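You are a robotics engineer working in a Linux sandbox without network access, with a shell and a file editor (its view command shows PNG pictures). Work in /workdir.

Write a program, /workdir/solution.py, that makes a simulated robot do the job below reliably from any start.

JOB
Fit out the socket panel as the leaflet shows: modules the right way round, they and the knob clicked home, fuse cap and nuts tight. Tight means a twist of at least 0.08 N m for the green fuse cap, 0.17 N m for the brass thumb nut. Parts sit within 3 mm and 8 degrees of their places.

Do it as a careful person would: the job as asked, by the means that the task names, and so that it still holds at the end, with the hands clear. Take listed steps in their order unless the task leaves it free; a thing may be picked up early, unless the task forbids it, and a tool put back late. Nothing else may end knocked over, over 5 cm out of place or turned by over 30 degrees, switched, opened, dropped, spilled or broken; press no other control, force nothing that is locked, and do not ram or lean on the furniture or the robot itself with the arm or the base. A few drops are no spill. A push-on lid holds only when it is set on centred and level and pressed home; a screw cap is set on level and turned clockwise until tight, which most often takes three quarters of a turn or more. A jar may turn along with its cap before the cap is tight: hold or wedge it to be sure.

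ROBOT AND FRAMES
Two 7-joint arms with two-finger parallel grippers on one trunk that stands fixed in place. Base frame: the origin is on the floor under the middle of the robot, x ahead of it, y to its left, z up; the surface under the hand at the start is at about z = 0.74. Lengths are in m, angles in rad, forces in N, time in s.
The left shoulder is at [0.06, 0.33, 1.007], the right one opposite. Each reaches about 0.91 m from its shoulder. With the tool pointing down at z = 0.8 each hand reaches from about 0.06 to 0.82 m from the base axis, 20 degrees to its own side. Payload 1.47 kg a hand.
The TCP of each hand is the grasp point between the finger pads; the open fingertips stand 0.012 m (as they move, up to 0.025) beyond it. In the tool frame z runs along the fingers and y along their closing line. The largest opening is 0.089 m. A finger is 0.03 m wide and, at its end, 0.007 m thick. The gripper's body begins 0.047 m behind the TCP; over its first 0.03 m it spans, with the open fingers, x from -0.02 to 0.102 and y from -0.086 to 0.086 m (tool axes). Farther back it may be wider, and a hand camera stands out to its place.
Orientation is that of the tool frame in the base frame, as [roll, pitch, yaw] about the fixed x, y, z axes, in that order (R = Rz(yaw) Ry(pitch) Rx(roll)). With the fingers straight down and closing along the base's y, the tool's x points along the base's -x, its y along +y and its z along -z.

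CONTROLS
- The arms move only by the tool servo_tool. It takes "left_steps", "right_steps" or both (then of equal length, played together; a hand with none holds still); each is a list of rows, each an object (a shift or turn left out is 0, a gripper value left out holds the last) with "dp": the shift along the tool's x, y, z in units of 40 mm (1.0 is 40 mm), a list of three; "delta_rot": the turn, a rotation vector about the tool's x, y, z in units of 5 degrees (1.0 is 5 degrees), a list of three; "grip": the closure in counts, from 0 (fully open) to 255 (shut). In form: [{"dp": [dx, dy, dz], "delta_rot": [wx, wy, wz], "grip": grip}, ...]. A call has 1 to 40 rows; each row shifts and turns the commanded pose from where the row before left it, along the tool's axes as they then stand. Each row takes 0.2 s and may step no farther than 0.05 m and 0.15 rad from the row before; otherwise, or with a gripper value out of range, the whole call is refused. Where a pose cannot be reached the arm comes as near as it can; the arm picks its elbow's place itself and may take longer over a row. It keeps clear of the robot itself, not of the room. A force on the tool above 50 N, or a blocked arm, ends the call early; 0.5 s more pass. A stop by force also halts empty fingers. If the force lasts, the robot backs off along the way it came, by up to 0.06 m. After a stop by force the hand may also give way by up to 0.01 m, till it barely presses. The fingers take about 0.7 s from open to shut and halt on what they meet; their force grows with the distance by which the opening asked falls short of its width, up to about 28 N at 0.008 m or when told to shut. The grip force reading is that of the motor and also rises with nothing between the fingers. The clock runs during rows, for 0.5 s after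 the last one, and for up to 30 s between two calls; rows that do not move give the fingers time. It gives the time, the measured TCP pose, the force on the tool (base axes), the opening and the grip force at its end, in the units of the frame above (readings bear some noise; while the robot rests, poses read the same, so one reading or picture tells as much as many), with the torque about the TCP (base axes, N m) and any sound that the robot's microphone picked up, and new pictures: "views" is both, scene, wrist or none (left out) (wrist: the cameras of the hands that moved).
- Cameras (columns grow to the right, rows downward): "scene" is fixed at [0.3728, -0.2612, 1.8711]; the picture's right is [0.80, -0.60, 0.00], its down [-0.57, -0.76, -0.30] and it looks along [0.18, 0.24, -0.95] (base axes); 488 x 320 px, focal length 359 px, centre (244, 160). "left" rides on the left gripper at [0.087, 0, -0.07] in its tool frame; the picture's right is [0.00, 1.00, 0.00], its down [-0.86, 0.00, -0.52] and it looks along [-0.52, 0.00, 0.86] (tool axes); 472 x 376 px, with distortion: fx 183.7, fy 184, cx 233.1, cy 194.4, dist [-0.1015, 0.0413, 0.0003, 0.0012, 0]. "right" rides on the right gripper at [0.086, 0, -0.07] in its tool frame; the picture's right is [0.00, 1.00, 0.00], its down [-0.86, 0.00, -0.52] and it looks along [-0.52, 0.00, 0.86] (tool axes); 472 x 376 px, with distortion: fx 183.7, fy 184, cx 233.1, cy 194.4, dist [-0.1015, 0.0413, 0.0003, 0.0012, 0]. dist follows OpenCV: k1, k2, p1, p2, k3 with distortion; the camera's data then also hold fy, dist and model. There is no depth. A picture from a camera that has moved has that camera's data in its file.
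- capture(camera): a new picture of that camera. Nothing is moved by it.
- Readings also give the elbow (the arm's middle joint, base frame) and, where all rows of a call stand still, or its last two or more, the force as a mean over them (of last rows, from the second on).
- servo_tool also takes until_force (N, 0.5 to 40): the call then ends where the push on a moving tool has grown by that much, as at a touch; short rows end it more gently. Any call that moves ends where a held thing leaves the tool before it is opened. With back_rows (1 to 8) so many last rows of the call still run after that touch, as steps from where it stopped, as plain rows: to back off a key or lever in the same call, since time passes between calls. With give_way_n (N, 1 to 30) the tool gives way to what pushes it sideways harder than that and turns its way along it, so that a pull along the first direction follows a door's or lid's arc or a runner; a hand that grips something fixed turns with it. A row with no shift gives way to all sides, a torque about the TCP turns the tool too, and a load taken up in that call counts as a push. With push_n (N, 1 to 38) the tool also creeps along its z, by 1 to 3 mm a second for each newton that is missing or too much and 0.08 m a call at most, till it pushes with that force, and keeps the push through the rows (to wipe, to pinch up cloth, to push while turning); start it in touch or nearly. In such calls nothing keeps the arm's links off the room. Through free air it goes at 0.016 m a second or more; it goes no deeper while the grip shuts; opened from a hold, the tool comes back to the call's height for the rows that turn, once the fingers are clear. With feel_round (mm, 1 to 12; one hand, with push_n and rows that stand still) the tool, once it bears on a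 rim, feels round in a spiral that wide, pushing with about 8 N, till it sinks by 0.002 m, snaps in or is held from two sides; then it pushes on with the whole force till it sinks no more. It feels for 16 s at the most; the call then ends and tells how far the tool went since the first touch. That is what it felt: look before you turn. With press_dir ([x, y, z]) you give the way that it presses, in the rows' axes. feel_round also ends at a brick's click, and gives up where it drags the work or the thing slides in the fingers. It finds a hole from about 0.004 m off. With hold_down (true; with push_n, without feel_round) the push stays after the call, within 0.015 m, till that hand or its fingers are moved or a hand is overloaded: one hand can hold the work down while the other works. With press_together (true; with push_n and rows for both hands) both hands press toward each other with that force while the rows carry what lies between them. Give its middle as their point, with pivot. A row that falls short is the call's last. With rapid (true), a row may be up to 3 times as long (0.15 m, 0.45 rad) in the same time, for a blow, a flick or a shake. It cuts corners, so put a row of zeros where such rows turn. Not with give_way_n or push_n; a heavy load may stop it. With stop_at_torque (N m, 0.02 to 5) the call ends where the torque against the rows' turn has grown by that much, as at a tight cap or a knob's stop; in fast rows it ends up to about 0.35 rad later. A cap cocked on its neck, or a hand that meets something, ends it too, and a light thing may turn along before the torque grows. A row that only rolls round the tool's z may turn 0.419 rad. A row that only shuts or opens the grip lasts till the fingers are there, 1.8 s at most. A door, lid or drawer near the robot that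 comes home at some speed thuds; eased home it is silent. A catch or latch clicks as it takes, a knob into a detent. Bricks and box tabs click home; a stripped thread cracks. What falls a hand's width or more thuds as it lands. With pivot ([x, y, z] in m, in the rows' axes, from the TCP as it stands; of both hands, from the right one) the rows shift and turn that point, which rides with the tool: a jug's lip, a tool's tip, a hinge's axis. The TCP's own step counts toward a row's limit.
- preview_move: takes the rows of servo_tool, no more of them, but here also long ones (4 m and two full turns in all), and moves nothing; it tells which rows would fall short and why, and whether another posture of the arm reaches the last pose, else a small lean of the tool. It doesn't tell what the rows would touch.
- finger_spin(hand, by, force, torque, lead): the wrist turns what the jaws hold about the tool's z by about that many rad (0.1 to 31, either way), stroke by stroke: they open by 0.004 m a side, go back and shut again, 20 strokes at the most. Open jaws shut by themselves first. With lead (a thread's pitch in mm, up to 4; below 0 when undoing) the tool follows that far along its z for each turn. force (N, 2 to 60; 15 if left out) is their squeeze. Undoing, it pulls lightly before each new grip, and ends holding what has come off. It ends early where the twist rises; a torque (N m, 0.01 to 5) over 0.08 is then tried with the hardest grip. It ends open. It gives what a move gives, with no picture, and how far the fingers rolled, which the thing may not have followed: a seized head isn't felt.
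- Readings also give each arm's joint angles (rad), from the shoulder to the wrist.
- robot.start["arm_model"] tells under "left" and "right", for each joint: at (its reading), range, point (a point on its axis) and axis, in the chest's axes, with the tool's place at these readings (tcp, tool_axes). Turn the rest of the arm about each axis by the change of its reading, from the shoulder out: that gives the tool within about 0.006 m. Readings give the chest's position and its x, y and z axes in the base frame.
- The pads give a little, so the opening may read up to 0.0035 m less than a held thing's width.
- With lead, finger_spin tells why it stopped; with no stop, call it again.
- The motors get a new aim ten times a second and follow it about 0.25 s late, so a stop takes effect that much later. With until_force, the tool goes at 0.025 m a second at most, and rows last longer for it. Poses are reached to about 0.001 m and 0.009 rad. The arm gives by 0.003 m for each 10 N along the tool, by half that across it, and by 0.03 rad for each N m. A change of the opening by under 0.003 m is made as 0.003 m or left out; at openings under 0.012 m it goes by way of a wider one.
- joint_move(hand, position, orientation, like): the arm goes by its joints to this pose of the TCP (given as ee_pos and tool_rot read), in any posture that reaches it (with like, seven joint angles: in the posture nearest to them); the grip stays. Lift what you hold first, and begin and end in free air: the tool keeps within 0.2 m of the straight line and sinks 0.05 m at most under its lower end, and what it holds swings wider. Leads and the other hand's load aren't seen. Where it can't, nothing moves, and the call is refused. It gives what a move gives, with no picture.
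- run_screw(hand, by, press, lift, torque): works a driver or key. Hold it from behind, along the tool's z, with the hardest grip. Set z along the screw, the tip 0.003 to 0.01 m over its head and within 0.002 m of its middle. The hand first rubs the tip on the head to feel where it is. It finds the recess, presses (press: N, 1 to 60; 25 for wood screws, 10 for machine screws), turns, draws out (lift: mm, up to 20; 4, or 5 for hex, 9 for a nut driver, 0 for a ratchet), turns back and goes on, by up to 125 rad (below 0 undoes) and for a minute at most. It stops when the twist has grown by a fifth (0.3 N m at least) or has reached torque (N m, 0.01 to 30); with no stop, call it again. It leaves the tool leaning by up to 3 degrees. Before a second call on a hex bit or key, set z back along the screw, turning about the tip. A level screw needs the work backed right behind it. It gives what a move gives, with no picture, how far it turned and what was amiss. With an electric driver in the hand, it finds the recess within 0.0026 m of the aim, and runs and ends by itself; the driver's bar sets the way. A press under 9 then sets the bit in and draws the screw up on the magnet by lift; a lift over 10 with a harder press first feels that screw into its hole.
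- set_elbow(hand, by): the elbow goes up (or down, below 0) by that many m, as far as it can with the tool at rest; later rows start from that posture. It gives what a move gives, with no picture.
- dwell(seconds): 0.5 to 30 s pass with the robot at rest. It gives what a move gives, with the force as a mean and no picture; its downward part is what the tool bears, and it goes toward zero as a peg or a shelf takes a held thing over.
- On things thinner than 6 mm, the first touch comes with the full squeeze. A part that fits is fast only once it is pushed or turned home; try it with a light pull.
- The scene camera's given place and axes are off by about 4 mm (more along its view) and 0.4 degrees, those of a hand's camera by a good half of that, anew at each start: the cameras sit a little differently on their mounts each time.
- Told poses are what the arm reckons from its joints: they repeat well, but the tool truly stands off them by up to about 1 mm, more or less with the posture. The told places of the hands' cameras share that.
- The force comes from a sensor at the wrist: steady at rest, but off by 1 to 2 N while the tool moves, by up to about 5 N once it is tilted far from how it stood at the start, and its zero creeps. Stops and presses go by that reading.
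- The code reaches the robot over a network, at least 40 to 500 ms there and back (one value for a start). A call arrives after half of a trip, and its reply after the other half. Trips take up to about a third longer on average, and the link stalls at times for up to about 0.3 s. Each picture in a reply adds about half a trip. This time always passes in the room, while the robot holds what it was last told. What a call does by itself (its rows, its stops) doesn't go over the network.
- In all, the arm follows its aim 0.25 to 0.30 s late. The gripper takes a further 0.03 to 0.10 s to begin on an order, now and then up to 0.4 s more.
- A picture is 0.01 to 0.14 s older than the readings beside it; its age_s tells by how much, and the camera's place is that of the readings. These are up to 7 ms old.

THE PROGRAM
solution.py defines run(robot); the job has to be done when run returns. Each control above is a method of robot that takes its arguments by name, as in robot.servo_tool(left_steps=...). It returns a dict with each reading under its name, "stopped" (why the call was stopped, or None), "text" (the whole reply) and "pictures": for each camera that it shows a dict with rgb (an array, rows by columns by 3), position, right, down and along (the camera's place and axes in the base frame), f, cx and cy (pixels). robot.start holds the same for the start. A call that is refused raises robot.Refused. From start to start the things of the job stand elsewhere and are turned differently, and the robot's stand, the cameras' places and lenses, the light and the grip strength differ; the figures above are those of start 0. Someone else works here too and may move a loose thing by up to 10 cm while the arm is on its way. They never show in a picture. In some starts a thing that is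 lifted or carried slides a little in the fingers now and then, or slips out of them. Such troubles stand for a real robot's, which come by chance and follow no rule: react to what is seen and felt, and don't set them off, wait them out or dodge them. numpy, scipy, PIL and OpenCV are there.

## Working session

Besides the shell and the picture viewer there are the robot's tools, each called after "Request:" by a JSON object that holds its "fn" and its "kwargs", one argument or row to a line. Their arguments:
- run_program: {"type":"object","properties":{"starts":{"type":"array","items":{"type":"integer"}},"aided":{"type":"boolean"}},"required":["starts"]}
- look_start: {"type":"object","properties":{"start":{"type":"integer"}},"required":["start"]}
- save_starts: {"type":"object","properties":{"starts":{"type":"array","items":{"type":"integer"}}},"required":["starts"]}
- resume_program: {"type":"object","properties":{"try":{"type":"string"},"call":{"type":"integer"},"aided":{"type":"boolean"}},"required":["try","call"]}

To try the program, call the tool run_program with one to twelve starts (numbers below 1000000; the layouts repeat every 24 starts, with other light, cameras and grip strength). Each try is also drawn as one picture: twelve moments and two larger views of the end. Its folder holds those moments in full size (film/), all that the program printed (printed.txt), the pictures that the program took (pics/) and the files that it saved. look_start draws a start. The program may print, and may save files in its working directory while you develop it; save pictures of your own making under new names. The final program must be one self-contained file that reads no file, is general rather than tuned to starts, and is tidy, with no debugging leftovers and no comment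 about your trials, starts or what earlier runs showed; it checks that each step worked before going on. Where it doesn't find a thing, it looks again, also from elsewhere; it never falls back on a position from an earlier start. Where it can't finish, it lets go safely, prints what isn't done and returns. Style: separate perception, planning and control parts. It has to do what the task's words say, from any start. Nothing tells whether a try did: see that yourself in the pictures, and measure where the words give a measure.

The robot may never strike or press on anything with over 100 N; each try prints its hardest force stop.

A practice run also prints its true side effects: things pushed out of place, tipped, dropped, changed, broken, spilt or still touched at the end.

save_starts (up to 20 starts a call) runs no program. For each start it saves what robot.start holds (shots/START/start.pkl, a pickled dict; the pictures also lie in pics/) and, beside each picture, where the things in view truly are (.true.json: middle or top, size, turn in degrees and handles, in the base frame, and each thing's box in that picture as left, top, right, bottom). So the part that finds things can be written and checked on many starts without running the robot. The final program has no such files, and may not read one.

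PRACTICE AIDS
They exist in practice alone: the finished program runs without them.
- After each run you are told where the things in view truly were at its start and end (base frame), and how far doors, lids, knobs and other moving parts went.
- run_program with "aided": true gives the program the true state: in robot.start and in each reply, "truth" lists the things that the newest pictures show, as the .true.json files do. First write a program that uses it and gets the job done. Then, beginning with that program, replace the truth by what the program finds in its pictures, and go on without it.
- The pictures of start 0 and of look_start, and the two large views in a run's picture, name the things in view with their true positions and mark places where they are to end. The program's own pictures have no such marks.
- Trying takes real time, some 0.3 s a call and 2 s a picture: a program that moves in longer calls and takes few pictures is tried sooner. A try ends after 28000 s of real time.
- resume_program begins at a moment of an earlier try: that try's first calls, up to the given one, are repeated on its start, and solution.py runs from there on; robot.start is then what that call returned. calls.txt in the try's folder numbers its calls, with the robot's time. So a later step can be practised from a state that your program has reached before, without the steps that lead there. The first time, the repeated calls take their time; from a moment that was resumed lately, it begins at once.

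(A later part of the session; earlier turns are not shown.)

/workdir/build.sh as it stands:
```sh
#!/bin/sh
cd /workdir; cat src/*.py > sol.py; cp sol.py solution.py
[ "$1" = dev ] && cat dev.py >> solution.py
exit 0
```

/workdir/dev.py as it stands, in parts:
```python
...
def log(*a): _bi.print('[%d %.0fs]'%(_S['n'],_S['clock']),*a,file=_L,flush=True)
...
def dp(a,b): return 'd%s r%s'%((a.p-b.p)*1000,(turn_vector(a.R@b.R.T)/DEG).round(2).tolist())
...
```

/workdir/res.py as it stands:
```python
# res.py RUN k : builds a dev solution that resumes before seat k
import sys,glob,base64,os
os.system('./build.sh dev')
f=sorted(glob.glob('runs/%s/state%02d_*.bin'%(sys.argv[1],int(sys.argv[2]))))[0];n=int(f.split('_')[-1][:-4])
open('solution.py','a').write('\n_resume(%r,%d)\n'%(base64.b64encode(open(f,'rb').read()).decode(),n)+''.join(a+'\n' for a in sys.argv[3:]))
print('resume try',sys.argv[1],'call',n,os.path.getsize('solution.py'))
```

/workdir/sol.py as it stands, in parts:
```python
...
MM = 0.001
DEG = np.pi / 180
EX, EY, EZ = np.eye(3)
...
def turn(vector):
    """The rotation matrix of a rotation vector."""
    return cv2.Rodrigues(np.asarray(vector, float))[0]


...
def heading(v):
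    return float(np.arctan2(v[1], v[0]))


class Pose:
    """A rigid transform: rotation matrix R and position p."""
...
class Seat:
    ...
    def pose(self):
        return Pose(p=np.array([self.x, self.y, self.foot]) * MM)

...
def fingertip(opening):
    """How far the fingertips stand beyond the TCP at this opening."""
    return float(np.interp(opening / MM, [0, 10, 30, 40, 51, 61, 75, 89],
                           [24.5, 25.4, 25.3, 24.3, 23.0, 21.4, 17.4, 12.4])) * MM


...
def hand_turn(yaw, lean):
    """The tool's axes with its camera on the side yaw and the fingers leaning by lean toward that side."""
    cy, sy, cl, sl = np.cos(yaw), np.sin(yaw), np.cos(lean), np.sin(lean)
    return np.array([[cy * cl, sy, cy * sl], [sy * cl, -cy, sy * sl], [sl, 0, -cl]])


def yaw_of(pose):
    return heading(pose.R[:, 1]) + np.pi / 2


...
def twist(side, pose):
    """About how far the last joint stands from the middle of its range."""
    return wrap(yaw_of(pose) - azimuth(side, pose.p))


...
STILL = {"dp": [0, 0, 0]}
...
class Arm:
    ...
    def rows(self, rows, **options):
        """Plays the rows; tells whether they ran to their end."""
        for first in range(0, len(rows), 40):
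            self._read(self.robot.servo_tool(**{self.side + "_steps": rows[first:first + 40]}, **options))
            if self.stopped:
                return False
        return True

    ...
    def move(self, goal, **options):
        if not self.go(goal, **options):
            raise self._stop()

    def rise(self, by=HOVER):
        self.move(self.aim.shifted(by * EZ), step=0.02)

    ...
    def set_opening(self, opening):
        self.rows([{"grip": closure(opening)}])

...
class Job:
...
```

```bash
cd /workdir && cat src/30_plan.py
```

```text
# ======================================================================================================
# Planning
# ======================================================================================================

SIDES = ("left", "right")
SHOULDERS = {"left": np.array([0.06, 0.33, 1.007]), "right": np.array([0.06, -0.33, 1.007])}
PARKING = {"left": np.array([0.33, 0.33, 1.0]), "right": np.array([0.33, -0.33, 1.0])}
RELAY_COST = 1.0  # the cost of putting a part down and taking it up again; all costs are in this unit
HOVER = 0.045


def hand_turn(yaw, lean):
    """The tool's axes with its camera on the side yaw and the fingers leaning by lean toward that side."""
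    cy, sy, cl, sl = np.cos(yaw), np.sin(yaw), np.cos(lean), np.sin(lean)
    return np.array([[cy * cl, sy, cy * sl], [sy * cl, -cy, sy * sl], [sl, 0, -cl]])


def yaw_of(pose):
    return heading(pose.R[:, 1]) + np.pi / 2


def lean_of(pose):
    return angle_between(pose.R[:, 2], -EZ)


def azimuth(side, point):
    return heading(point - SHOULDERS[side])


def twist(side, pose):
    """About how far the last joint stands from the middle of its range."""
    return wrap(yaw_of(pose) - azimuth(side, pose.p))


def strain(side, pose):
    """Near 0 for a pose that the arm takes with ease, over 1 for one at its limits."""
    wrist = pose.p - 0.247 * pose.R[:, 2]
    offset = wrist - SHOULDERS[side]
    along = offset @ pose.R[:, 2]
    across = np.sqrt(max(offset @ offset - along ** 2, 0))
    stretch, twisted = np.hypot(along, across - 0.076), abs(twist(side, pose))
    lean = lean_of(pose)
    from_other_hand = np.linalg.norm(wrist - PARKING[side] * (1, -1, 1))
    beyond = max(stretch - 0.627, 0.5 * (0.29 - across), 0.3 * (0.25 - offset[0]), 0.5 * (0.29 - from_other_hand),
                 0.1 * (twisted - 160 * DEG + 0.5 * lean), 0.1 * (lean - 14 * DEG - twisted) * (lean > 55 * DEG), 0)
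    return (beyond / 0.012) ** 2 + 0.1 * (twisted / np.pi) ** 2 + 0.05 * (stretch / 0.63) ** 6 + max(0.4 - across, 0)


class Room:
    """The heights that a hand has to keep above while it deals with one part, and the poses that have failed."""

    def __init__(self, bench, without=None, failed=()):
        self.failed = list(failed)
        known, clutter = bench.heights(without), bench.clutter.copy()
        for part in bench.loose:
            cv2.fillConvexPoly(clutter, MAP.outline(part.centre + (part.corners - part.centre) * 1.8), TABLE_Z, shift=4)
        self.panel, self.rack = bench.panel, bench.rack
        self.tight = self._widened(np.maximum(known, clutter), 2 * MM)
        self.roomy = self._widened(self.tight, 6 * MM)
        self.wide = self._widened(self.roomy, 6 * MM)
        self._space = None

    @staticmethod
    def _widened(heights, by):
        size = 2 * round(by / MAP.cell) + 1
        return cv2.dilate(heights, cv2.getStructuringElement(cv2.MORPH_ELLIPSE, (size, size)))

    @staticmethod
    def depth(heights, points):
        """How far the points reach under the heights; below 0 where they are clear."""
        return float((heights[MAP.index(points)] - points[:, 2]).max())

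    def effort(self, side, pose):
        """The strain of coming down to the pose, and more where a pose like it has failed."""
        failures = sum(np.linalg.norm(other.p - pose.p) < 0.03
                       and np.linalg.norm(turn_vector(other.R.T @ pose.R)) < 20 * DEG for other in self.failed)
        return max(strain(side, pose), strain(side, pose.shifted(HOVER * EZ))) + 0.6 * failures

    def crowding(self, pose, opening, load=None):
        """Near 0 where the hand and the points of its load are well clear, over 1 where they would touch."""
        fingers, body = pose(finger_points(opening)), pose(HAND_BODY)
        touching = max(self.depth(self.tight, fingers), self.depth(self.roomy, body) + 2 * MM)
        if load is not None:
            touching = max(touching, self.depth(self.tight, pose(load)) - 1.5 * MM)
        near = max(self.depth(self.roomy, fingers), self.depth(self.wide, body) + 10 * MM)
        return 2 * np.sqrt(max(touching, 0) / MM) + 0.3 * np.clip(near / (5 * MM), 0, 1)

    def headroom(self, pose, opening, load=None):
        """How much higher the hand has to be to travel safely."""
        points = np.vstack([finger_points(opening), HAND_BODY] + ([] if load is None else [load]))
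        points = pose(points)
        return max(self.depth(self.roomy, points), TABLE_Z + 0.026 - points[:, 2].min()) + 0.018

    def free_spots(self):
        """Places on the bench in front of the panel that both arms reach, with their costs, best first."""
        if self._space is None:
            self._space = ndimage.distance_transform_edt(self.tight < TABLE_Z + MM) * MAP.cell
        spots = [np.array([self.panel.p[0] - back, y, TABLE_Z])
                 for back in (0.13, 0.16, 0.19, 0.22) for y in np.arange(-0.16, 0.161, 0.04)]
        costs = [(max(0.075 - self._space[MAP.index(spot)], 0) / 0.03) ** 2
                 + np.linalg.norm(spot - (self.panel.p[0] - 0.16, 0, TABLE_Z)) for spot in spots]
        return sorted(zip(costs, spots), key=lambda entry: entry[0])


class Chain:
    """The joints of an arm, as the robot describes them at its start."""

    def __init__(self, start, side, tool):
        model = start["arm_model"][side]
        chest = Pose(np.transpose(start["chest axes"]), start["chest position"])
        self.side, self.tool = side, tool
        self.points, self.axes = chest(model["point"]), unit(model["axis"]) @ chest.R.T
        self.zero = np.array(model["at"])
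        self.low, self.high = np.transpose(model["range"]) + [[0.12], [-0.12]]
        self.low[5] = -35 * DEG  # bent back any farther, the hand comes near the forearm

    def follow(self, joints):
        """The tool's pose at these joint angles, and its rates of shift and turn with each of them."""
        link, points, axes = Pose(), [], []
        for point, axis, angle in zip(self.points, self.axes, joints - self.zero):
            points.append(link(point))
            axes.append(link.R @ axis)
            link = link * Pose().turned(turn(angle * axis), point)
        tool = link * self.tool
        return tool, np.hstack([np.cross(axes, tool.p - np.array(points)), axes]).T

    def settle(self, pose, joints, wanted, weights):
        """The joint angles for the pose that lie nearest to the wanted ones, and how badly they do."""
        scale = np.array([300, 300, 300, 100, 100, 100])

        def misfit(q):
            tool = self.follow(q)[0]
            return np.r_[scale * np.r_[tool.p - pose.p, turn_vector(tool.R @ pose.R.T)], weights * (q - wanted)]

        found = least_squares(misfit, np.clip(joints, self.low, self.high), bounds=(self.low, self.high),
                              jac=lambda q: np.vstack([scale[:, None] * self.follow(q)[1], np.diag(weights)]),
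                              ftol=1e-4, max_nfev=60)
        return found.x, found.cost

    def posture(self, pose, near=None):
        """The joint angles for the pose with the elbow straight up and the wrist's joints far from their ends."""
        sense = -self.axes[0, 2]
        guess = np.array([-sense * azimuth(self.side, pose.p), 0.5, 0, 1.8, 0, 1, sense * twist(self.side, pose)])
        guesses = [guess + bend * np.eye(7)[4] for bend in (0, -1.2, 1.2)] if near is None else [near]
        weights = np.array([0.01, 0.01, 1, 0.01, 0.35, 0.01, 0.12])
        return min((self.settle(pose, q, np.zeros(7), weights) for q in guesses), key=lambda found: found[1])[0]


def plan_route(chain, joints, start, goal, room, opening, load=None):
    """A way from start to goal: how far to rise first, and the poses and postures to swing through then.

    The last of these poses lies straight over the goal.
    """
    heights = np.array([0, 0.012, 0.025, 0.04, 0.06, 0.09, 0.13])
    final = chain.posture(goal)
    firsts = [chain.settle(start.shifted(h * EZ), joints, joints, np.full(7, 0.3))[0] for h in heights]
    lasts = [chain.posture(goal.shifted(h * EZ), final) for h in heights]

    def shortfall(a, b):
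        steps = np.linspace(a, b, int(np.abs(b - a).max() / (6 * DEG) + np.abs(b - a)[:4].max() / (3 * DEG)) + 2)
        return max(0.0, *(room.headroom(chain.follow(q)[0], opening, load) for q in steps))

    best = np.inf, None
    for i, j in sorted(np.ndindex(len(heights), len(heights)), key=lambda ij: heights[list(ij)].sum()):
        if heights[i] + heights[j] >= best[0]:
            break
        cost = heights[i] + heights[j] + 50 * shortfall(firsts[i], lasts[j])
        if cost < best[0]:
            best = cost, (heights[i], [(goal.shifted(heights[j] * EZ), lasts[j])])
    if best[0] > 0.3:
        middle = Pose(hand_turn(0, 0), (0.47, 0.5 * SHOULDERS[chain.side][1], 1.0))
        over = chain.posture(middle)
        cost = 0.3 + 50 * (shortfall(firsts[-2], over) + shortfall(over, lasts[-2]))
        if cost < best[0]:
            best = cost, (heights[-2], [(middle, over), (goal.shifted(heights[-2] * EZ), lasts[-2])])
    return best[1] if best[0] < 1 else None


def plan_look(point, direction, distance, camera, room, sides=SIDES):
    """An arm and a pose from which its camera sees the point, as nearly as may be from the direction."""
    options = []
    for yaw in np.arange(24) * 15 * DEG:
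        for lean in np.array([-15, 0, 15, 30, 45, 60]) * DEG:
            R = hand_turn(yaw, lean)
            for aim in (-0.35, 0, 0.2):
                sight = R @ camera.R @ unit((0, aim, 1))
                miss = 3 * angle_between(-sight, direction) ** 2 + 0.2 * abs(aim)
                for farther in (1, 1.25, 1.6) if miss < 4 else ():
                    pose = Pose(R, point - sight * distance * farther - R @ camera.p)
                    options += [(miss + farther + strain(side, pose), side, pose) for side in sides]
    best = np.inf, None, None
    for cost, side, pose in sorted(options, key=lambda option: option[0]):
        if cost >= best[0]:
            break
        cost += 100 * max(room.headroom(pose, FULL_OPENING), 0)
        if cost < best[0]:
            best = cost, side, pose
    return best[1:]


def plan_touch(point, room):
    """An arm and a pose in which its shut fingertips stand on the point."""
    poses = [Pose(hand_turn(yaw, 0), point + fingertip(0) * EZ) for yaw in np.arange(24) * 15 * DEG]
    return min(((side, pose) for side in SIDES for pose in poses),
               key=lambda option: room.effort(*option) + room.crowding(option[1].shifted(5 * MM * EZ), 0))


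@dataclass(eq=False)
class Grasp:
    """A way to take a part; hold is the tool's pose in the part's frame."""
    side: str
    hold: Pose
    width: float
    opening: float
    cost: float
    askew: bool = False


@dataclass(eq=False)
class Move:
    """A grasp and the pose that the part is to be brought to: in its seat, or else on the bench."""
    grasp: Grasp
    end: Pose
    cost: float
    seats: bool


def pinch(middle, yaw, lean, low, contact, width):
    """The tool's pose with the pads on a part at the height contact and their lowest corner at low."""
    R, slope, depth = hand_turn(yaw, lean), max(np.tan(abs(lean)), 1e-6), contact - low
    cover = min(depth / slope, 30 * MM / np.cos(lean) - depth * slope) - depth * slope
    way = 1 if lean >= 0 else -1
    corner = np.r_[middle[:2] - way * cover / 2 * np.array([np.cos(yaw), np.sin(yaw)]), low]
    return Pose(R, corner - R @ (-way * 15 * MM, 0, fingertip(width)))


def pinches(part, leans, grip_height, slides, askew):
    """Yields tool poses on the part, each with the width between the pads, a cost and whether it is askew."""
    kind, corners = part.kind, part.pose(part.kind.body.corners)
    foot, top = corners[:, 2].min(), corners[:, 2].max()
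    low = foot + grip_height if grip_height else max(foot + 1.5 * MM, top - 20 * MM)
    on_its_side = kind.round and abs(part.pose.R[2, 2]) < 0.5
    contact = part.centre[2] if on_its_side else low + 0.65 * (top - low)
    base = heading(part.pose.R[:, 2] if abs(part.pose.R[2, 2]) < 0.5 else part.pose.R[:, 0])
    for step in range(24):
        yaw, off = base + step * 15 * DEG, min(step % 6, -step % 6) if on_its_side or not kind.round else 0
        width = np.ptp(corners @ hand_turn(yaw, 0)[:, 1])
        if (askew or not off) and width < 0.07:
            for lean in leans:
                for slide in slides:
                    middle = part.centre + slide * hand_turn(yaw, 0)[:, 0]
                    cost = 0.6 * lean ** 2 + 10 * abs(slide) + (0.5 + 0.15 * off if off else 0)
                    yield pinch(middle, yaw, lean, low, contact, width), width, cost, bool(off)


def rib_pinches(plate):
    """Tool poses on the rib between the two middle windows of the wide plate."""
    for yaw in heading(plate.pose.R[:, 0]) + np.array([0, np.pi]):
        for lean in np.array([0, 10, 20, 30]) * DEG:
            pose = pinch(plate.centre, yaw, lean, plate.pose.p[2] + MM, plate.centre[2] + 2 * MM, 13 * MM)
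            yield pose, 13 * MM, 0.6 * lean ** 2, False


def rate_grasps(part, candidates, room):
    """The candidates as grasps of either arm, best first."""
    grasps, back = [], part.pose.inverse()
    for pose, width, cost, askew in candidates:
        efforts = {side: room.effort(side, pose) for side in SIDES}
        if min(efforts.values()) > 4:
            continue
        closed = room.crowding(pose, width)
        crowding, opening = min((max(closed, room.crowding(pose, width + 2 * gap)) + extra, width + 2 * gap)
                                for gap, extra in ((7 * MM, 0), (4.5 * MM, 0.1), (2.5 * MM, 0.35)))
        grasps += [Grasp(side, back * pose, width, opening, cost + crowding + efforts[side], askew) for side in SIDES]
    return sorted(grasps, key=lambda grasp: grasp.cost)


def plan_seating(part, seat, room):
    """The best move that takes the part straight to its seat, or None."""
    kind, target = part.kind, room.panel * seat.pose
    if part.upright:
        leans = {FUSE: (0, 10, 20, 30, 40), NARROW_PLATE: (0, 8, 15), WIDE_PLATE: (0, 8, 15)}.get(kind, (0,))
        slides = (0, -12, 12) if kind in PLATES else (0,) if kind.round else (0, -5, 5)
        candidates = pinches(part, np.array(leans) * DEG, kind.grip_height * MM,
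                             np.array(slides) * MM, False)
    elif kind is FUSE:
        candidates = pinches(part, [-25 * DEG], 0.8 * MM, (-12 * MM, 12 * MM), False)
    else:
        return None
    ends = [target * level_pose(0, 0, 0, yaw) for yaw in np.arange(24 if kind.round else 1) * 15 * DEG]
    best = None
    for grasp in rate_grasps(part, candidates, room):
        if best and grasp.cost >= best.cost:
            break
        for end in ends:
            pose = end * grasp.hold
            cost = grasp.cost + room.effort(grasp.side, pose)
            if lean_of(pose) < 70 * DEG and (best is None or cost < best.cost):
                cost += room.crowding(pose, grasp.width + 6 * MM)
                if best is None or cost < best.cost:
                    best = Move(grasp, end, cost, True)
    return best


def turned_up(part, grasp):
    """Whether a quarter turn about the closing line, camera upward, brings the part's top nearer to up."""
    top = part.pose.R[:, 2]
    camera_side = turn(yaw_of(part.pose * grasp.hold) * EZ)[:, 0]
    return top @ camera_side > 0.9 or top[2] < -0.9


def plan_setting_down(kind, grasp, lean, room, count):
    """Costs and poses, best first, in which the hand can set its part down while it leans by lean."""
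    load, options, spots = grasp.hold.inverse()(kind.skin), [], room.free_spots()[:count]
    if kind in PLATES and room.rack:
        spots.append((-0.3, room.rack((-4 * MM, 0, RACK.high[2]))))
    for spot_cost, spot in spots:
        for yaw in heading(room.panel.R[:, 0]) + np.arange(24) * 15 * DEG:
            R = hand_turn(yaw, lean) @ grasp.hold.R.T
            if kind in PLATES and R[:, 0] @ room.panel.R[:, 0] < 0.99:
                continue
            end = resting(kind, R, spot, spot[2])
            pose = end * grasp.hold
            cost = spot_cost + room.effort(grasp.side, pose)
            if cost < 3:
                options.append((cost + room.crowding(pose, grasp.width + 10 * MM, load), end))
    return sorted(options, key=lambda option: option[0])


def standing_up_grasps(part, room):
    candidates = pinches(part, np.array([-25, -18]) * DEG, 1.5 * MM, np.array([0, 3, 6, 9]) * MM, False)
    return [grasp for grasp in rate_grasps(part, candidates, room) if turned_up(part, grasp)
            and (part.pose.R[2, 2] < -0.9 or grasp.hold(finger_points(grasp.width))[:, 2].min() > 3 * MM)]


def cost_to_go(part, seat, room):
    """About what it will cost to bring the part to its seat."""
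    move = plan_seating(part, seat, room)
    costs = [move.cost if move else np.inf]
    if not part.upright and part.kind is not FUSE:
        relays = 2 if part.pose.R[2, 2] < -0.9 else 1
        costs += [relays * RELAY_COST + grasp.cost for grasp in standing_up_grasps(part, room)[:1]]
    return min(costs + [6.0])


def plan_move(part, seat, room):
    """The next move for the part: to its seat, or to the bench in front of the panel on the way there."""
    best = plan_seating(part, seat, room)
    if best and (best.cost < RELAY_COST or (part.kind is FUSE and part.upright)):
        return best
    kind = part.kind
    if kind in PLATES:
        candidates = rib_pinches(part) if kind is WIDE_PLATE else pinches(
            part, np.array([15, 25, 35]) * DEG, MM, np.array([0, -20, 20]) * MM, False)
    else:
        candidates = pinches(part, np.arange(0, 51, 10) * DEG, 0, np.array([0, -5, 5]) * MM, True)
    ways = [(grasp, 0) for grasp in rate_grasps(part, candidates, room)[:3]]
    if not part.upright and kind is not FUSE:
        ways = [(grasp, np.pi / 2) for grasp in standing_up_grasps(part, room)[:3]] + ways
    at_present = cost_to_go(part, seat, room)
    for grasp, tip in ways:
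        lean = np.arcsin(np.clip((part.pose * grasp.hold).R[2, 0], -1, 1)) + tip
        least = grasp.cost + RELAY_COST + (0 if tip or part.upright else RELAY_COST)
        for cost, end in plan_setting_down(kind, grasp, lean, room, 12 if tip or kind in PLATES else 5)[:20]:
            if best and least + cost > best.cost - 0.45:
                break
            afterwards = cost_to_go(Part(kind, end), seat, room)
            cost += grasp.cost + RELAY_COST + afterwards
            if (tip or afterwards < at_present - 0.2) and (best is None or cost < best.cost):
                best = Move(grasp, end, cost, False)
    return best
```

```bash
cd /workdir && cat lg.sh; ls runs | tail -20
```

```text
#!/bin/bash
# lg.sh run [from to] : condensed log
awk -v a=${2:-0} -v b=${3:-99999} '{n=substr($1,2)+0} n>=a && n<=b' runs/$1/log.txt | sed "s/stopped in row \([0-9]*\) ([a-z]* hand)/row\1/; s/.press_dir.: \[[^]]*\], //; s/  */ /g; s/\[ /[/g; s/TRUE-err/T/; s/.hardest press[^']*., //; s/.stops so far[^']*.,* *//; s/servo //; s/^\[\([0-9]*\) [0-9]*s\]/\1/; s/'//g; s/until_force/uf/; s/give_way_n/gw/" | if [ -z "$Q" ]; then sed "s/ q \[[^]]*\]//"; else cat; fi | if [ -z "$ALL" ]; then grep -v "TRIM\|^[0-9]* [lr] [0-9]* p .*w[0-9.]* *$\|^[0-9]* joint . 0 p .*w[0-9.]* *$"; else cat; fi
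011_start0
012_start0
013_start3
014_start0
015_start1
015_start2
015_start3
016_start1
017_start10
017_start11
017_start12
017_start13
017_start14
017_start15
017_start4
017_start5
017_start6
017_start7
017_start8
017_start9
```

```bash
cd /workdir && ls runs/017_start5 | grep -v pkl; grep -n "=====" runs/017_start5/log.txt | tail -9; awk '/===== the thumb nut at -190 mm in the narrow/,0' runs/017_start5/log.txt | grep -v "joint\|TRIM" | cut -c1-330 | head -70
```

```text
calls.txt
film
film.png
log.txt
pics
printed.txt
solution.py
state00_30.bin
state01_47.bin
state02_64.bin
state03_81.bin
state04_98.bin
state05_116.bin
state06_134.bin
state07_170.bin
state08_189.bin
state09_226.bin
state10_281.bin
state11_298.bin
state12_317.bin
state13_337.bin
state14_372.bin
state15_391.bin
state16_427.bin
state17_456.bin
state18_484.bin
state19_525.bin
465:[298 518s] ===== the timer knob at 86 mm in the wide row real 1113
495:[317 551s] ===== the fuse at 142 mm in the wide row real 1153
527:[337 587s] ===== the fuse cap at 142 mm in the wide row real 1193
579:[372 724s] ===== the narrow plate at 0 mm in the narrow row real 1334
608:[391 753s] ===== the wide plate at 0 mm in the wide row real 1364
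660:[427 809s] ===== the thumb nut at -190 mm in the narrow row real 1429
704:[456 1060s] ===== the thumb nut at -190 mm in the wide row real 1709
746:[484 1262s] ===== the thumb nut at 190 mm in the narrow row real 1926
807:[525 1486s] ===== the thumb nut at 190 mm in the wide row real 2153
[427 809s] ===== the thumb nut at -190 mm in the narrow row real 1429
[427 809s] PLAN right (674.6 -298.6 768.3 tw1 ln-0) w25/39  -> (528.8 -170.2 806.3 tw15 ln0) SEATS 0.03
[429 814s]     servo r 1  p [ 330.  -330.3 1000.4] F [ 0.2 -0.1  0.6] w38.8 q [  0 -42   0 147   0  75   0] 
[431 817s]   view 59 right
[431 817s] AGAIN True 0.70/0.78 d[0.2 0.2 0. ] r[0.0, 0.0, 0.0] TRUE-err [-0.2  0.6  0.5] yaw 83.0 tilt 0 foot 0.74
[432 818s]     servo r 2  p [ 674.5 -299.1  783.2] F [ 0.2 -0.7  0.2] w38.8 q [ 2 40  1 91 -1 49  3] 
[433 820s]     servo r 4 {'until_force': 5} p [ 674.5 -299.   768.4] F [ 0.5 -1.   0.6] w38.8 q [ 2 42  1 91 -1 47  3] 
[434 821s]     servo r 1  p [ 674.5 -299.   768.5] F [ 0.4 -0.7  0.6] w24.8 q [ 2 42  1 91 -1 47  3] 
[435 822s]     servo r 2  p [ 674.  -298.1  797.9] F [ 0.3 -0.6 -0.4] w24.8 q [ 2 39  1 91 -1 51  3] 
[436 824s]     servo r 2  p [ 674.7 -298.3  823.8] F [0.3 0.6 0.8] w24.8 q [ 2 37  1 90 -1 54  3] 
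[438 828s]     servo r 2  p [ 528.5 -170.5  834.4] F [ 0.4 -0.4 -0.1] w24.8 q [ 18  15   1 122   0  43   4] 
[439 828s]   view 60 right
[439 828s] HELD 0.55 tool d [-1.  -0.2 -0. ] r [-0. -0.  0.] TRUE-err [-1.3 -0.4 -0.6] yaw 96.0 tilt 0 foot 0.806
[439 828s] PANEL [-0.3  0.6 -0. ] 0.02
[440 830s]     servo r 3  p [ 529.3 -169.3  822.1] F [-0.1 -0.5 -0.2] w24.8 q [ 18  17   1 122   0  42   4] 
[441 833s]     servo r 11 {'until_force': 4} p [ 529.  -169.7  811.3] F [ 0.1 -0.1  1.1] w24.4 q [ 18  18   1 122   0  40   4] ['stopped in row 8 (right hand): TOUCH']
[441 833s] OFFERED d[-0.4 -0.1  4.8] r[0.09, 0.02, -0.19]
[442 841s]     servo r 5 {'press_dir': [0.0, 0.0016, 1.0], 'push_n': 10, 'feel_round': 4} p [ 528.4 -169.9  810.9] F [ 0.3 -0.2  1. ] w24.4 q [ 18  17   1 124   0  37   4] ['the right went: [-0.0006, -0.0002, -0.0004]', 'stopped in row 5 (right hand): SANK']
[443 904s]     finge r 0 {'by': 25, 'lead': 0.8, 'torque': 0.26} p [ 528.1 -169.7  808.1] F [ 0.1 -0.9  0.8] w37.6 q [ 64  25 -47 123  27  41 175] ['fingers rolled: 19.024', 'strokes: 7']
[444 906s]     servo r 1  p [ 528.2 -169.7  808.1] F [ 0.4 -0.9  0.4] w34.4 q [ 64  25 -47 123  27  41 175] 
[445 907s]     servo r 2  p [ 528.5 -169.6  808.1] F [ 0.3 -0.3  0.5] w34.4 q [ 66  26 -48 122  28  42 175] 
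[446 967s]     finge r 0 {'by': 25, 'lead': 0.8, 'torque': 0.26} p [ 529.5 -169.3  805.3] F [ 0.2 -0.6  0.7] w37.6 q [ 65  26 -47 122  28  42 175] ['fingers rolled: 15.708', 'strokes: 6']
[447 968s]     servo r 1  p [ 529.5 -169.3  805.3] F [ 0.4 -0.2  0.7] w34.4 q [ 65  26 -47 122  28  42 175] 
[448 969s]     servo r 2  p [ 528.  -169.6  806.6] F [ 0.  -0.4  1. ] w34.4 q [ 65  26 -48 122  28  42 175] 
[449 994s]     finge r 0 {'by': 25, 'lead': 0.8, 'torque': 0.26} p [ 528.3 -169.5  806.5] F [ 0.4 -0.2  0.3] w36.4 q [ 52  21 -34 122  17  40 121] ['fingers rolled: 2.321', 'strokes: 3', 'stopped: the twist at the wrist rose to the torque asked for']
[450 995s]     servo r 1  p [ 528.3 -169.5  806.5] F [ 0.4 -0.5  0.5] w36.4 q [ 52  21 -34 122  17  40 121] 
[451 996s]     servo r 2  p [ 528.3 -169.5  806.5] F [ 0.5 -0.6  0.3] w36.4 q [ 52  21 -34 122  17  40 121] 
[452 1041s]     finge r 0 {'by': 25, 'lead': 0.8, 'torque': 0.26} p [ 528.9 -169.4  806.2] F [ 0.4 -0.4  0.2] w37.6 q [ 42  20 -23 122  11  40  97] ['fingers rolled: 2.443', 'strokes: 6', 'stopped: the twist at the wrist rose to the torque asked for']
[453 1043s]     servo r 1  p [ 528.9 -169.4  806.2] F [0.3 0.  0.2] w34.4 q [ 42  20 -23 122  11  40  97] 
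[454 1044s]     servo r 2  p [ 528.9 -169.4  806.2] F [ 0.5 -0.2  0. ] w34.4 q [ 42  20 -23 122  11  40  97] 
[455 1058s]     finge r 0 {'by': 25, 'lead': 0.8, 'torque': 0.26} p [ 528.8 -169.   806. ] F [ 0.4 -0.8  0.3] w36.8 q [ 36  19 -17 122   8  40  72] ['fingers rolled: 0.541', 'strokes: 2', 'stopped: the twist at the wrist rose to the torque asked for']
[456 1060s]     servo r 3  p [ 528.5 -169.7  851.3] F [ 0.2 -0.5  0.2] w36.8 q [ 37  14 -19 121   5  46  73] 
[456 1060s] ===== the thumb nut at -190 mm in the wide row real 1709
[456 1060s] PLAN right (735.2 -313.6 768.3 tw1 ln-0) w25/39  -> (595.8 -170.3 806.3 tw90 ln0) SEATS 0.07
[457 1061s]     servo r 1  p [ 528.5 -169.5  851. ] F [ 0.1 -0.7  0.6] w39.6 q [ 37  14 -19 121   5  46  73] 
[459 1064s]   view 61 right
[459 1064s] AGAIN True 0.71/0.79 d[-0.1  0.1  0. ] r[0.0, 0.0, 0.0] 
[460 1065s]     servo r 2  p [ 735.4 -313.6  783.5] F [ 0.7 -0.3  0.7] w39.6 q [ 2 53 -1 68  1 59  0] 
[461 1069s]     servo r 4 {'until_force': 5} p [ 735.5 -313.5  768.4] F [ 0.1 -0.8  0.4] w39.6 q [ 2 54 -1 68  1 57  0] 
[462 1071s]     servo r 1  p [ 735.3 -313.5  768.3] F [ 0.  -0.7  0.5] w24.4 q [ 2 54 -1 68  1 57  0] 
[463 1072s]     servo r 2  p [ 734.8 -313.6  797.8] F [ 0.3 -0.7 -0.2] w24.4 q [ 2 52 -1 68  1 60  0] 
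[464 1073s]     servo r 2  p [ 735.4 -313.7  823.2] F [ 0.1 -0.6 -0.2] w24.4 q [ 2 50 -1 67  1 63  0] 
[466 1077s]     servo r 2  p [ 595.4 -169.6  834.6] F [ 0.1 -0.7 -0.1] w24.4 q [ 15  26   2 106  -1  49 -72] 
[467 1077s]   view 62 right
[467 1077s] HELD 0.54 tool d [-0.7  0.  -0. ] r [ 0. -0. -0.] 
[467 1077s] PANEL [0.2 0.9 0. ] 0.22
[468 1079s]     servo r 3  p [ 596.5 -168.4  822.4] F [-0.1 -0.6  0.5] w24.4 q [ 15  27   2 106  -1  47 -73] 
[469 1081s]     servo r 10 {'until_force': 4} p [ 596.5 -168.9  814.5] F [ 0.  -0.4  0. ] w24.4 q [ 15  28   2 106  -1  46 -72] ['stopped in row 6 (right hand): TOUCH']
[469 1081s] OFFERED d[ 0.5 -0.3  8.2] r[0.11, -0.09, 0.01]
[470 1089s]     servo r 5 {'press_dir': [-0.002, -0.0016, 1.0], 'push_n': 10, 'feel_round': 4} p [ 595.9 -169.9  810.1] F [ 1.  -0.9  0.5] w24.4 q [ 14  28   3 107  -1  45 -73] ['the right went: [-0.0005, -0.0009, -0.0043]', 'stopped in row 5 (right hand): SANK']
[471 1091s]     servo r 1  p [ 595.9 -169.9  810. ] F [ 0.4 -0.5  0.2] w34.4 q [ 14  28   3 107  -1  45 -73] 
[472 1092s]     servo r 2  p [ 595.9 -169.1  817.1] F [ 0.5 -0.3  0.4] w34.4 q [ 14  27   3 107  -1  46 -73] 
[473 1156s]     finge r 0 {'by': 25, 'lead': 0.8, 'torque': 0.26} p [ 595.8 -169.9  814. ] F [ 0.8 -0.8  0.6] w37.2 q [ 44  31 -31 106  22  48 172] ['fingers rolled: 20.246', 'strokes: 7']
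[474 1158s]     servo r 1  p [ 595.8 -169.9  814. ] F [ 0.5 -0.7  0.4] w34.4 q [ 44  31 -31 106  22  48 172] 
[475 1159s]     servo r 2  p [ 596.3 -168.9  814. ] F [ 0.6 -1.   0.7] w34.4 q [ 44  31 -31 106  22  48 172] 
[476 1219s]     finge r 0 {'by': 25, 'lead': 0.8, 'torque': 0.26} p [ 595.9 -169.7  812.6] F [ 0.3 -1.   0.7] w37.2 q [ 43  31 -29 106  19  47 174] ['fingers rolled: 15.708', 'strokes: 6']
[477 1220s]     servo r 1  p [ 595.9 -169.7  812.6] F [ 0.2 -0.9  0.6] w34.4 q [ 43  31 -29 106  19  47 174] 
[478 1222s]     servo r 2  p [ 596.3 -168.5  812.8] F [ 0.2 -1.2  0.3] w34.4 q [ 43  31 -29 106  19  47 175] 
[479 1223s]     servo r 2  p [ 595.8 -169.7  812.9] F [ 0.1 -1.   0.5] w34.4 q [ 43  31 -29 106  19  47 174] 
[480 1246s]     finge r 0 {'by': 25, 'lead': 0.8, 'torque': 0.26} p [ 595.7 -168.8  812.5] F [ 0.8 -0.8  0.4] w37.6 q [ 31  28 -15 107  10  45 109] ['fingers rolled: 1.484', 'strokes: 3', 'stopped: the twist at the wrist rose to the torque asked for']
[481 1248s]     servo r 1  p [ 595.7 -168.8  812.5] F [ 0.8 -0.7  0.5] w34.4 q [ 31  28 -15 107  10  45 109] 
[482 1249s]     servo r 2  p [ 595.7 -168.9  812.5] F [ 0.8 -0.7  0.2] w34.4 q [ 31  28 -15 107  10  45 109] 
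[483 1260s]     finge r 0 {'by': 25, 'lead': 0.8, 'torque': 0.26} p [ 595.8 -168.9  812.6] F [ 0.3 -0.9  0.4] w36.4 q [ 31  28 -16 107  10  46 111] ['fingers rolled: 0.017', 'strokes: 2', 'stopped: the twist at the wrist rose to the torque asked for']
[484 1262s]     servo r 3  p [ 595.5 -169.1  857.9] F [ 0.5 -1.   0.6] w36.4 q [ 32  24 -17 105   8  51 112] 
[484 1262s] ===== the thumb nut at 190 mm in the narrow row real 1926
[484 1262s] PLAN right (793.9 -261.7 770.4 tw15 ln20) w25/39  -> (399.0 0.0 770.4 tw-0 ln20) relay 1.12
[485 1264s]     servo r 1  p [ 595.6 -169.   857.6] F [ 0.5 -0.6  0.5] w39.6 q [ 32  24 -17 105   8  51 112] 
[487 1268s]   view 63 right
[487 1268s] AGAIN True 0.75/0.75 d[-0.  -0.1  0. ] r[0.0, 0.0, 0.0] 
[488 1270s]     servo r 2  p [ 794.  -262.2  786.9] F [ 0.6 -0.3  0.4] w39.6 q [  3  53   2  75   4  33 -14] 
```

```bash
cd /workdir && rm -rf src_017 && cp -r src src_017 && cat ed.py && cat > exp_twist.py <<'EOF'
def _roll(arm, angle, step=0.4, **options):
    count = int(abs(angle) / step) + 1
    arm.aim = arm.aim * Pose(turn(angle * EZ))
    return arm.rows([{"delta_rot": [0, 0, angle / count / (5 * DEG)]}] * count + [STILL]*options.pop('rest',0), **options)
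def _screw(self, part, grasp, seat, room):
    arm = self.arms[grasp.side]
    tips = part.pose(part.kind.grip_height * MM * EZ)
    yaw0 = heading(self.bench.panel.R[:, 0]) + np.pi / 2
    turned = 0; full = seat.travel / seat.pitch * 2 * np.pi; n = _S.setdefault('nscrew', 0); _S['nscrew'] += 1
    def regrip():
        arm.set_opening(grasp.width + 7 * MM)
        to_go = max(seat.travel - turned * seat.pitch / (2 * np.pi), 0)
        place = Pose(hand_turn(yaw0, 0), tips + (fingertip(grasp.width) + to_go * MM) * EZ)
        arm.move(Pose(hand_turn(yaw_of(arm.aim), 0), place.p + 9 * MM * EZ), rest=1)
        _roll(arm, twist(arm.side, arm.aim) - twist(arm.side, place))
        arm.move(place, rest=1)
        z = arm.torque.copy()
        log('REGRIP', dp(arm.pose, place), 'T0', (z * 1000).round())
        arm.set_opening(0)
        return z
    slow = False
    for stroke in range(22):
        z = regrip()
        y0 = twist(arm.side, arm.pose)
        if n in (0, 2) and full - turned < 5.5:
            hit = 0
            for k in range(15):
                _roll(arm, 0.2, rest=2)
                log('STEP %.2f' % (turned + y0 - twist(arm.side, arm.pose)), 'Tz %.3f' % (arm.torque - z)[2], arm.heard.strip()[-40:])
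            turned += y0 - twist(arm.side, arm.pose)
            if turned > full + 4: break
        else:
            ok = _roll(arm, np.pi, stop_at_torque=seat.torque)
            turned += y0 - twist(arm.side, arm.pose)
            log('STROKE', ok, '%.2f' % (y0 - twist(arm.side, arm.pose)), 'sum %.2f' % turned, 'Tz %.3f' % (arm.torque - z)[2], arm.heard.strip()[-40:])
            if not ok:
                if slow: break
                slow = True
    arm.set_opening(grasp.width + 7 * MM)
    self.held = None
    arm.rise()
Job.screw_home = _screw
EOF
python3 res.py 017_start5 13 "$(cat exp_twist.py)"
```

```text
def sub(f,a,b,n=1):
    f='src/'+f if not f.startswith(('src','dev')) else f
    s=open(f).read();assert s.count(a)>=1,(f,a);open(f,'w').write(s.replace(a,b,n))
def cut(f,a,b,new):
    f='src/'+f if not f.startswith(('src','dev')) else f
    s=open(f).read();i=s.index(a);j=s.index(b,i) if b else len(s);open(f,'w').write(s[:i]+new+s[j:])
resume try 017_start5 call 337 157608
```

Request:
{"fn": "resume_program", "kwargs": {
  "try": "017_start5",
  "call": 337,
  "aided": true
}}

```text
start 5: the program ran to its end; ended at 1520 s after 660 calls; force stops 0; side effects: none; picture: runs/018_start5/film.png
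truly, at the start (base frame, m): narrow cover plate middle [0.707, 0.022, 0.756], turned -87.0 degrees; wide cover plate middle [0.787, 0.026, 0.756], turned -87.0 degrees; white socket module middle [0.549, -0.291, 0.756], turned -103.0 degrees; white socket module middle [0.437, -0.413, 0.756], turned -31.0 degrees; white socket module middle [0.621, -0.252, 0.756], turned -180.0 degrees; grey charger module middle [0.694, -0.441, 0.756], turned 176.0 degrees; blue timer module middle [0.688, -0.239, 0.761], turned -147.0 degrees; white switch module middle [0.425, 0.228, 0.757], turned -88.0 degrees; white switch module middle [0.518, 0.4, 0.751], turned -109.0 degrees; white switch module middle [0.575, 0.298, 0.757], turned -65.0 degrees; white switch module middle [0.491, 0.284, 0.751], turned -102.0 degrees; red switch module middle [0.696, 0.323, 0.757], turned -110.0 degrees; amber pilot light middle [0.878, 0.324, 0.749], turned -122.0 degrees; black timer knob middle [0.559, -0.376, 0.748], turned 83.0 degrees; green fuse cap middle [0.918, 0.372, 0.754], turned 175.0 degrees; brass thumb nut middle [0.675, -0.299, 0.746], turned 83.0 degrees
truly, at the end (base frame, m): narrow cover plate middle [0.529, 0.02, 0.774], turned -90.0 degrees; wide cover plate middle [0.596, 0.021, 0.774], turned -90.0 degrees; white socket module middle [0.596, 0.049, 0.77], turned -90.0 degrees; white socket module middle [0.596, -0.065, 0.77], turned -90.0 degrees; white socket module middle [0.596, -0.008, 0.77], turned -90.0 degrees; grey charger module middle [0.596, -0.122, 0.77], turned -90.0 degrees; blue timer module middle [0.596, 0.106, 0.775], turned -90.0 degrees; white switch module middle [0.529, -0.122, 0.771], turned -90.0 degrees; white switch module middle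 [0.529, 0.049, 0.771], turned -90.0 degrees; white switch module middle [0.529, -0.008, 0.771], turned -89.0 degrees; white switch module middle [0.529, -0.065, 0.771], turned -90.0 degrees; red switch module middle [0.529, 0.163, 0.771], turned -90.0 degrees; amber pilot light middle [0.529, 0.106, 0.771], turned -47.0 degrees; black timer knob middle [0.596, 0.106, 0.795], turned 127.0 degrees; green fuse cap middle [0.596, 0.163, 0.793], turned 86.0 degrees; brass thumb nut middle [0.529, -0.17, 0.784], turned 83.0 degrees
[997] The panel is fitted out.
done 20 calls 997 views 22 clock 1519.5 real 1344 elbow y -0.3241 retries None
```

```bash
cd /workdir && grep -E "=====|STEP|STROKE|REGRIP" runs/018_start5/log.txt | cut -c1-150 | awk '/STEP/{printf "%s:%s ", $4,$6; if ($7!="") printf "%s ", $7; next} /REGRIP/{if(NR%3==0)print; next} {print}' | head -150
```

```text
[337 0s] ===== the fuse cap at 142 mm in the wide row real 444
[373 637s] STROKE True 3.14 sum 3.14 Tz 0.020 
[379 646s] STROKE True 3.15 sum 6.29 Tz 0.000 
[383 652s] REGRIP d[-0.7 -0.2 -0.4] r[-0.0, -0.03, 0.06] T0 [ 40.  30. -10.]
[385 655s] STROKE True 3.14 sum 9.43 Tz 0.020 
[391 664s] STROKE True 3.14 sum 12.57 Tz 0.010 
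[397 672s] STROKE True 3.14 sum 15.72 Tz -0.010 
[401 678s] REGRIP d[-0.5 -0.1 -0.8] r[-0.11, -0.09, 0.06] T0 [60. 30.  0.]
15.91:0.020 16.11:0.020 16.31:0.010 16.51:0.010 16.71:0.020 16.92:0.010 17.12:0.010 17.32:0.020 17.51:0.010 17.71:0.020 17.92:0.020 18.12:0.010 18.31:0.020 18.52:0.090 18.71:0.160 18.91:0.200 19.11:0.320 19.31:0.270 19.51:0.060 19.70:0.330 19.91:0.200 20.10:0.240 20.30:0.300 20.51:0.120 20.70:0.330 20.91:0.200 21.11:0.110 21.30:0.280 21.51:0.210 21.70:0.320 21.90:0.150 22.09:0.330 22.30:0.280 22.50:0.160 22.69:0.260 22.89:0.230 23.09:0.340 23.29:0.230 23.50:0.170 23.69:0.340 23.90:0.230 24.10:0.100 24.29:0.320 24.50:0.220 24.70:0.300 [459 750s] ===== the narrow plate at 0 mm in the narrow row real 605
[474 770s] ===== the wide plate at 0 mm in the wide row real 621
[504 810s] ===== the thumb nut at -190 mm in the narrow row real 658
[523 842s] REGRIP d[ 0.  -0.1 -0.5] r[-0.11, 0.03, 0.06] T0 [100.  10. -10.]
[525 846s] STROKE True 3.14 sum 3.14 Tz -0.020 
[531 855s] STROKE True 3.14 sum 6.28 Tz 0.030 
[537 864s] STROKE True 3.14 sum 9.42 Tz -0.030 
[541 870s] REGRIP d[-0.1  0.5 -0.6] r[-0.11, -0.09, 0.06] T0 [90. 90.  0.]
[543 874s] STROKE True 3.14 sum 12.56 Tz -0.020 
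[549 882s] STROKE True 3.14 sum 15.70 Tz 0.020 
[555 890s] STROKE True 3.15 sum 18.85 Tz 0.020 
[559 896s] REGRIP d[-0.8  0.4 -0.5] r[-0.11, 0.09, 0.06] T0 [110.  20. -10.]
[561 899s] STROKE True 3.14 sum 22.00 Tz 0.000 
[567 908s] STROKE True 3.14 sum 25.14 Tz -0.030 
[573 917s] STROKE True 3.15 sum 28.29 Tz -0.030 
[577 923s] REGRIP d[-0.3 -0.  -0.8] r[-0.11, -0.02, -0.17] T0 [140.  40.   0.]
[579 926s] STROKE True 3.14 sum 31.42 Tz -0.030 
[585 935s] STROKE True 3.14 sum 34.57 Tz -0.020 
[591 945s] STROKE True 3.14 sum 37.71 Tz 0.080 
[595 950s] REGRIP d[ 0.1  0.1 -0.4] r[-0.11, -0.21, -0.05] T0 [100.  40.   0.]
[597 952s] STROKE False 0.35 sum 38.06 Tz -0.150 
[603 958s] STROKE False 0.05 sum 38.11 Tz -0.130 
[605 960s] ===== the thumb nut at -190 mm in the wide row real 786
[625 991s] STROKE True 3.15 sum 3.15 Tz 0.030 
[631 1000s] STROKE True 3.14 sum 6.29 Tz -0.020 
[635 1005s] REGRIP d[ 0.  -0.2 -0.1] r[-0.17, 0.21, 0.18] T0 [ 50.  80. -10.]
[637 1008s] STROKE True 3.14 sum 9.43 Tz 0.030 
[643 1017s] STROKE True 3.15 sum 12.58 Tz 0.000 
[649 1025s] STROKE True 3.15 sum 15.72 Tz 0.000 
[653 1030s] REGRIP d[-1.  -0.2 -0.3] r[-0.29, 0.09, -0.05] T0 [110. -10. -10.]
[655 1034s] STROKE True 3.14 sum 18.86 Tz -0.020 
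[661 1044s] STROKE True 3.14 sum 22.00 Tz -0.020 
[667 1053s] STROKE True 3.14 sum 25.15 Tz -0.020 
[671 1059s] REGRIP d[-0.2 -0.5 -0.4] r[-0.34, 0.02, 0.06] T0 [ 30.  60. -10.]
[673 1063s] STROKE True 3.15 sum 28.29 Tz -0.020 
[679 1073s] STROKE True 3.14 sum 31.44 Tz -0.030 
31.63:-0.020 31.84:-0.010 32.03:-0.020 32.23:-0.020 32.43:-0.020 32.64:-0.020 32.83:-0.020 33.04:-0.020 33.24:-0.020 33.43:-0.020 33.64:0.000 33.84:-0.020 34.03:-0.020 34.24:0.000 34.44:-0.020 34.64:0.020 34.84:-0.020 35.04:-0.010 35.24:-0.020 35.44:-0.010 35.64:-0.020 35.84:-0.020 36.04:-0.030 36.23:-0.010 36.44:-0.030 36.64:-0.020 36.84:-0.020 37.04:-0.020 37.24:-0.020 37.44:0.000 [723 1128s] REGRIP d[ 0.  0. -0.] r[-0.06, -0.03, 0.06] T0 [30. 50.  0.]
37.64:0.100 37.84:-0.040 38.04:0.150 38.23:0.140 38.43:0.190 38.64:0.090 38.83:0.130 39.03:0.060 39.24:-0.110 39.43:0.240 39.63:0.030 39.83:0.210 40.03:0.240 40.24:0.080 40.43:0.210 40.63:0.000 40.82:0.200 41.02:-0.010 41.23:0.170 41.42:0.210 41.63:0.110 41.82:0.250 42.02:0.040 42.23:-0.210 42.42:0.150 42.63:0.170 42.83:0.120 43.02:0.100 43.23:0.090 43.42:0.230 [761 1175s] ===== the thumb nut at 190 mm in the narrow row real 1025
[796 1228s] REGRIP d[ 0.1  0.2 -0.6] r[-0.06, -0.03, -0.17] T0 [-60. -30.   0.]
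[798 1231s] STROKE True 3.14 sum 3.14 Tz 0.000 
[804 1240s] STROKE True 3.15 sum 6.28 Tz 0.020 
[810 1248s] STROKE True 3.14 sum 9.43 Tz 0.000 
[814 1253s] REGRIP d[ 0.2  0.3 -0.9] r[0.11, -0.03, -0.05] T0 [-20. -40.   0.]
[816 1257s] STROKE True 3.14 sum 12.57 Tz -0.010 
[822 1265s] STROKE True 3.15 sum 15.72 Tz 0.020 
[828 1274s] STROKE True 3.15 sum 18.86 Tz -0.010 
[832 1279s] REGRIP d[ 0.2 -0.5 -0.6] r[0.0, -0.09, 0.18] T0 [-30. -60.   0.]
[834 1282s] STROKE True 3.15 sum 22.01 Tz 0.000 
[840 1290s] STROKE True 3.15 sum 25.16 Tz 0.030 
[846 1299s] STROKE True 3.15 sum 28.31 Tz 0.020 
[850 1304s] REGRIP d[-0.1  0.5 -0.8] r[-0.23, 0.02, -0.28] T0 [-30.  10.   0.]
[852 1307s] STROKE True 3.15 sum 31.46 Tz 0.020 
[858 1316s] STROKE True 3.14 sum 34.61 Tz 0.010 
[864 1324s] STROKE True 3.14 sum 37.75 Tz 0.100 
[868 1329s] REGRIP d[ 0.1 -0.3 -0.6] r[0.11, -0.21, -0.22] T0 [ 20.  20. -10.]
[870 1331s] STROKE False 0.40 sum 38.15 Tz -0.290 
[876 1337s] STROKE False 0.63 sum 38.79 Tz -0.100 
[878 1340s] ===== the thumb nut at 190 mm in the wide row real 1168
[916 1408s] STROKE True 3.14 sum 3.14 Tz 0.020 
[922 1417s] STROKE True 3.15 sum 6.29 Tz -0.020 
[926 1422s] REGRIP d[-0.7  1.1 -1. ] r[0.0, 0.49, 0.06] T0 [-30.  10.   0.]
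[928 1425s] STROKE True 3.14 sum 9.43 Tz -0.020 
[934 1434s] STROKE True 3.14 sum 12.57 Tz 0.000 
[940 1442s] STROKE True 3.15 sum 15.72 Tz 0.020 
[944 1447s] REGRIP d[-0.6  0.1 -0.8] r[0.12, 0.43, -0.17] T0 [-20. -20.  10.]
[946 1451s] STROKE True 3.14 sum 18.87 Tz 0.020 
[952 1459s] STROKE True 3.14 sum 22.01 Tz 0.010 
[958 1468s] STROKE True 3.14 sum 25.15 Tz -0.010 
[962 1473s] REGRIP d[-0.8  0.6 -0.9] r[0.23, 0.49, -0.05] T0 [-60.   0.   0.]
[964 1476s] STROKE True 3.14 sum 28.29 Tz -0.020 
[970 1485s] STROKE True 3.14 sum 31.43 Tz 0.000 
[976 1493s] STROKE True 3.14 sum 34.57 Tz -0.010 
[980 1498s] REGRIP d[-0.1  0.6 -0.9] r[0.11, 0.26, 0.18] T0 [-70. -30. -10.]
[982 1502s] STROKE True 3.14 sum 37.71 Tz 0.130 
[988 1509s] STROKE False 0.37 sum 38.08 Tz -0.180 
[994 1515s] STROKE False 0.06 sum 38.14 Tz -0.040 
```

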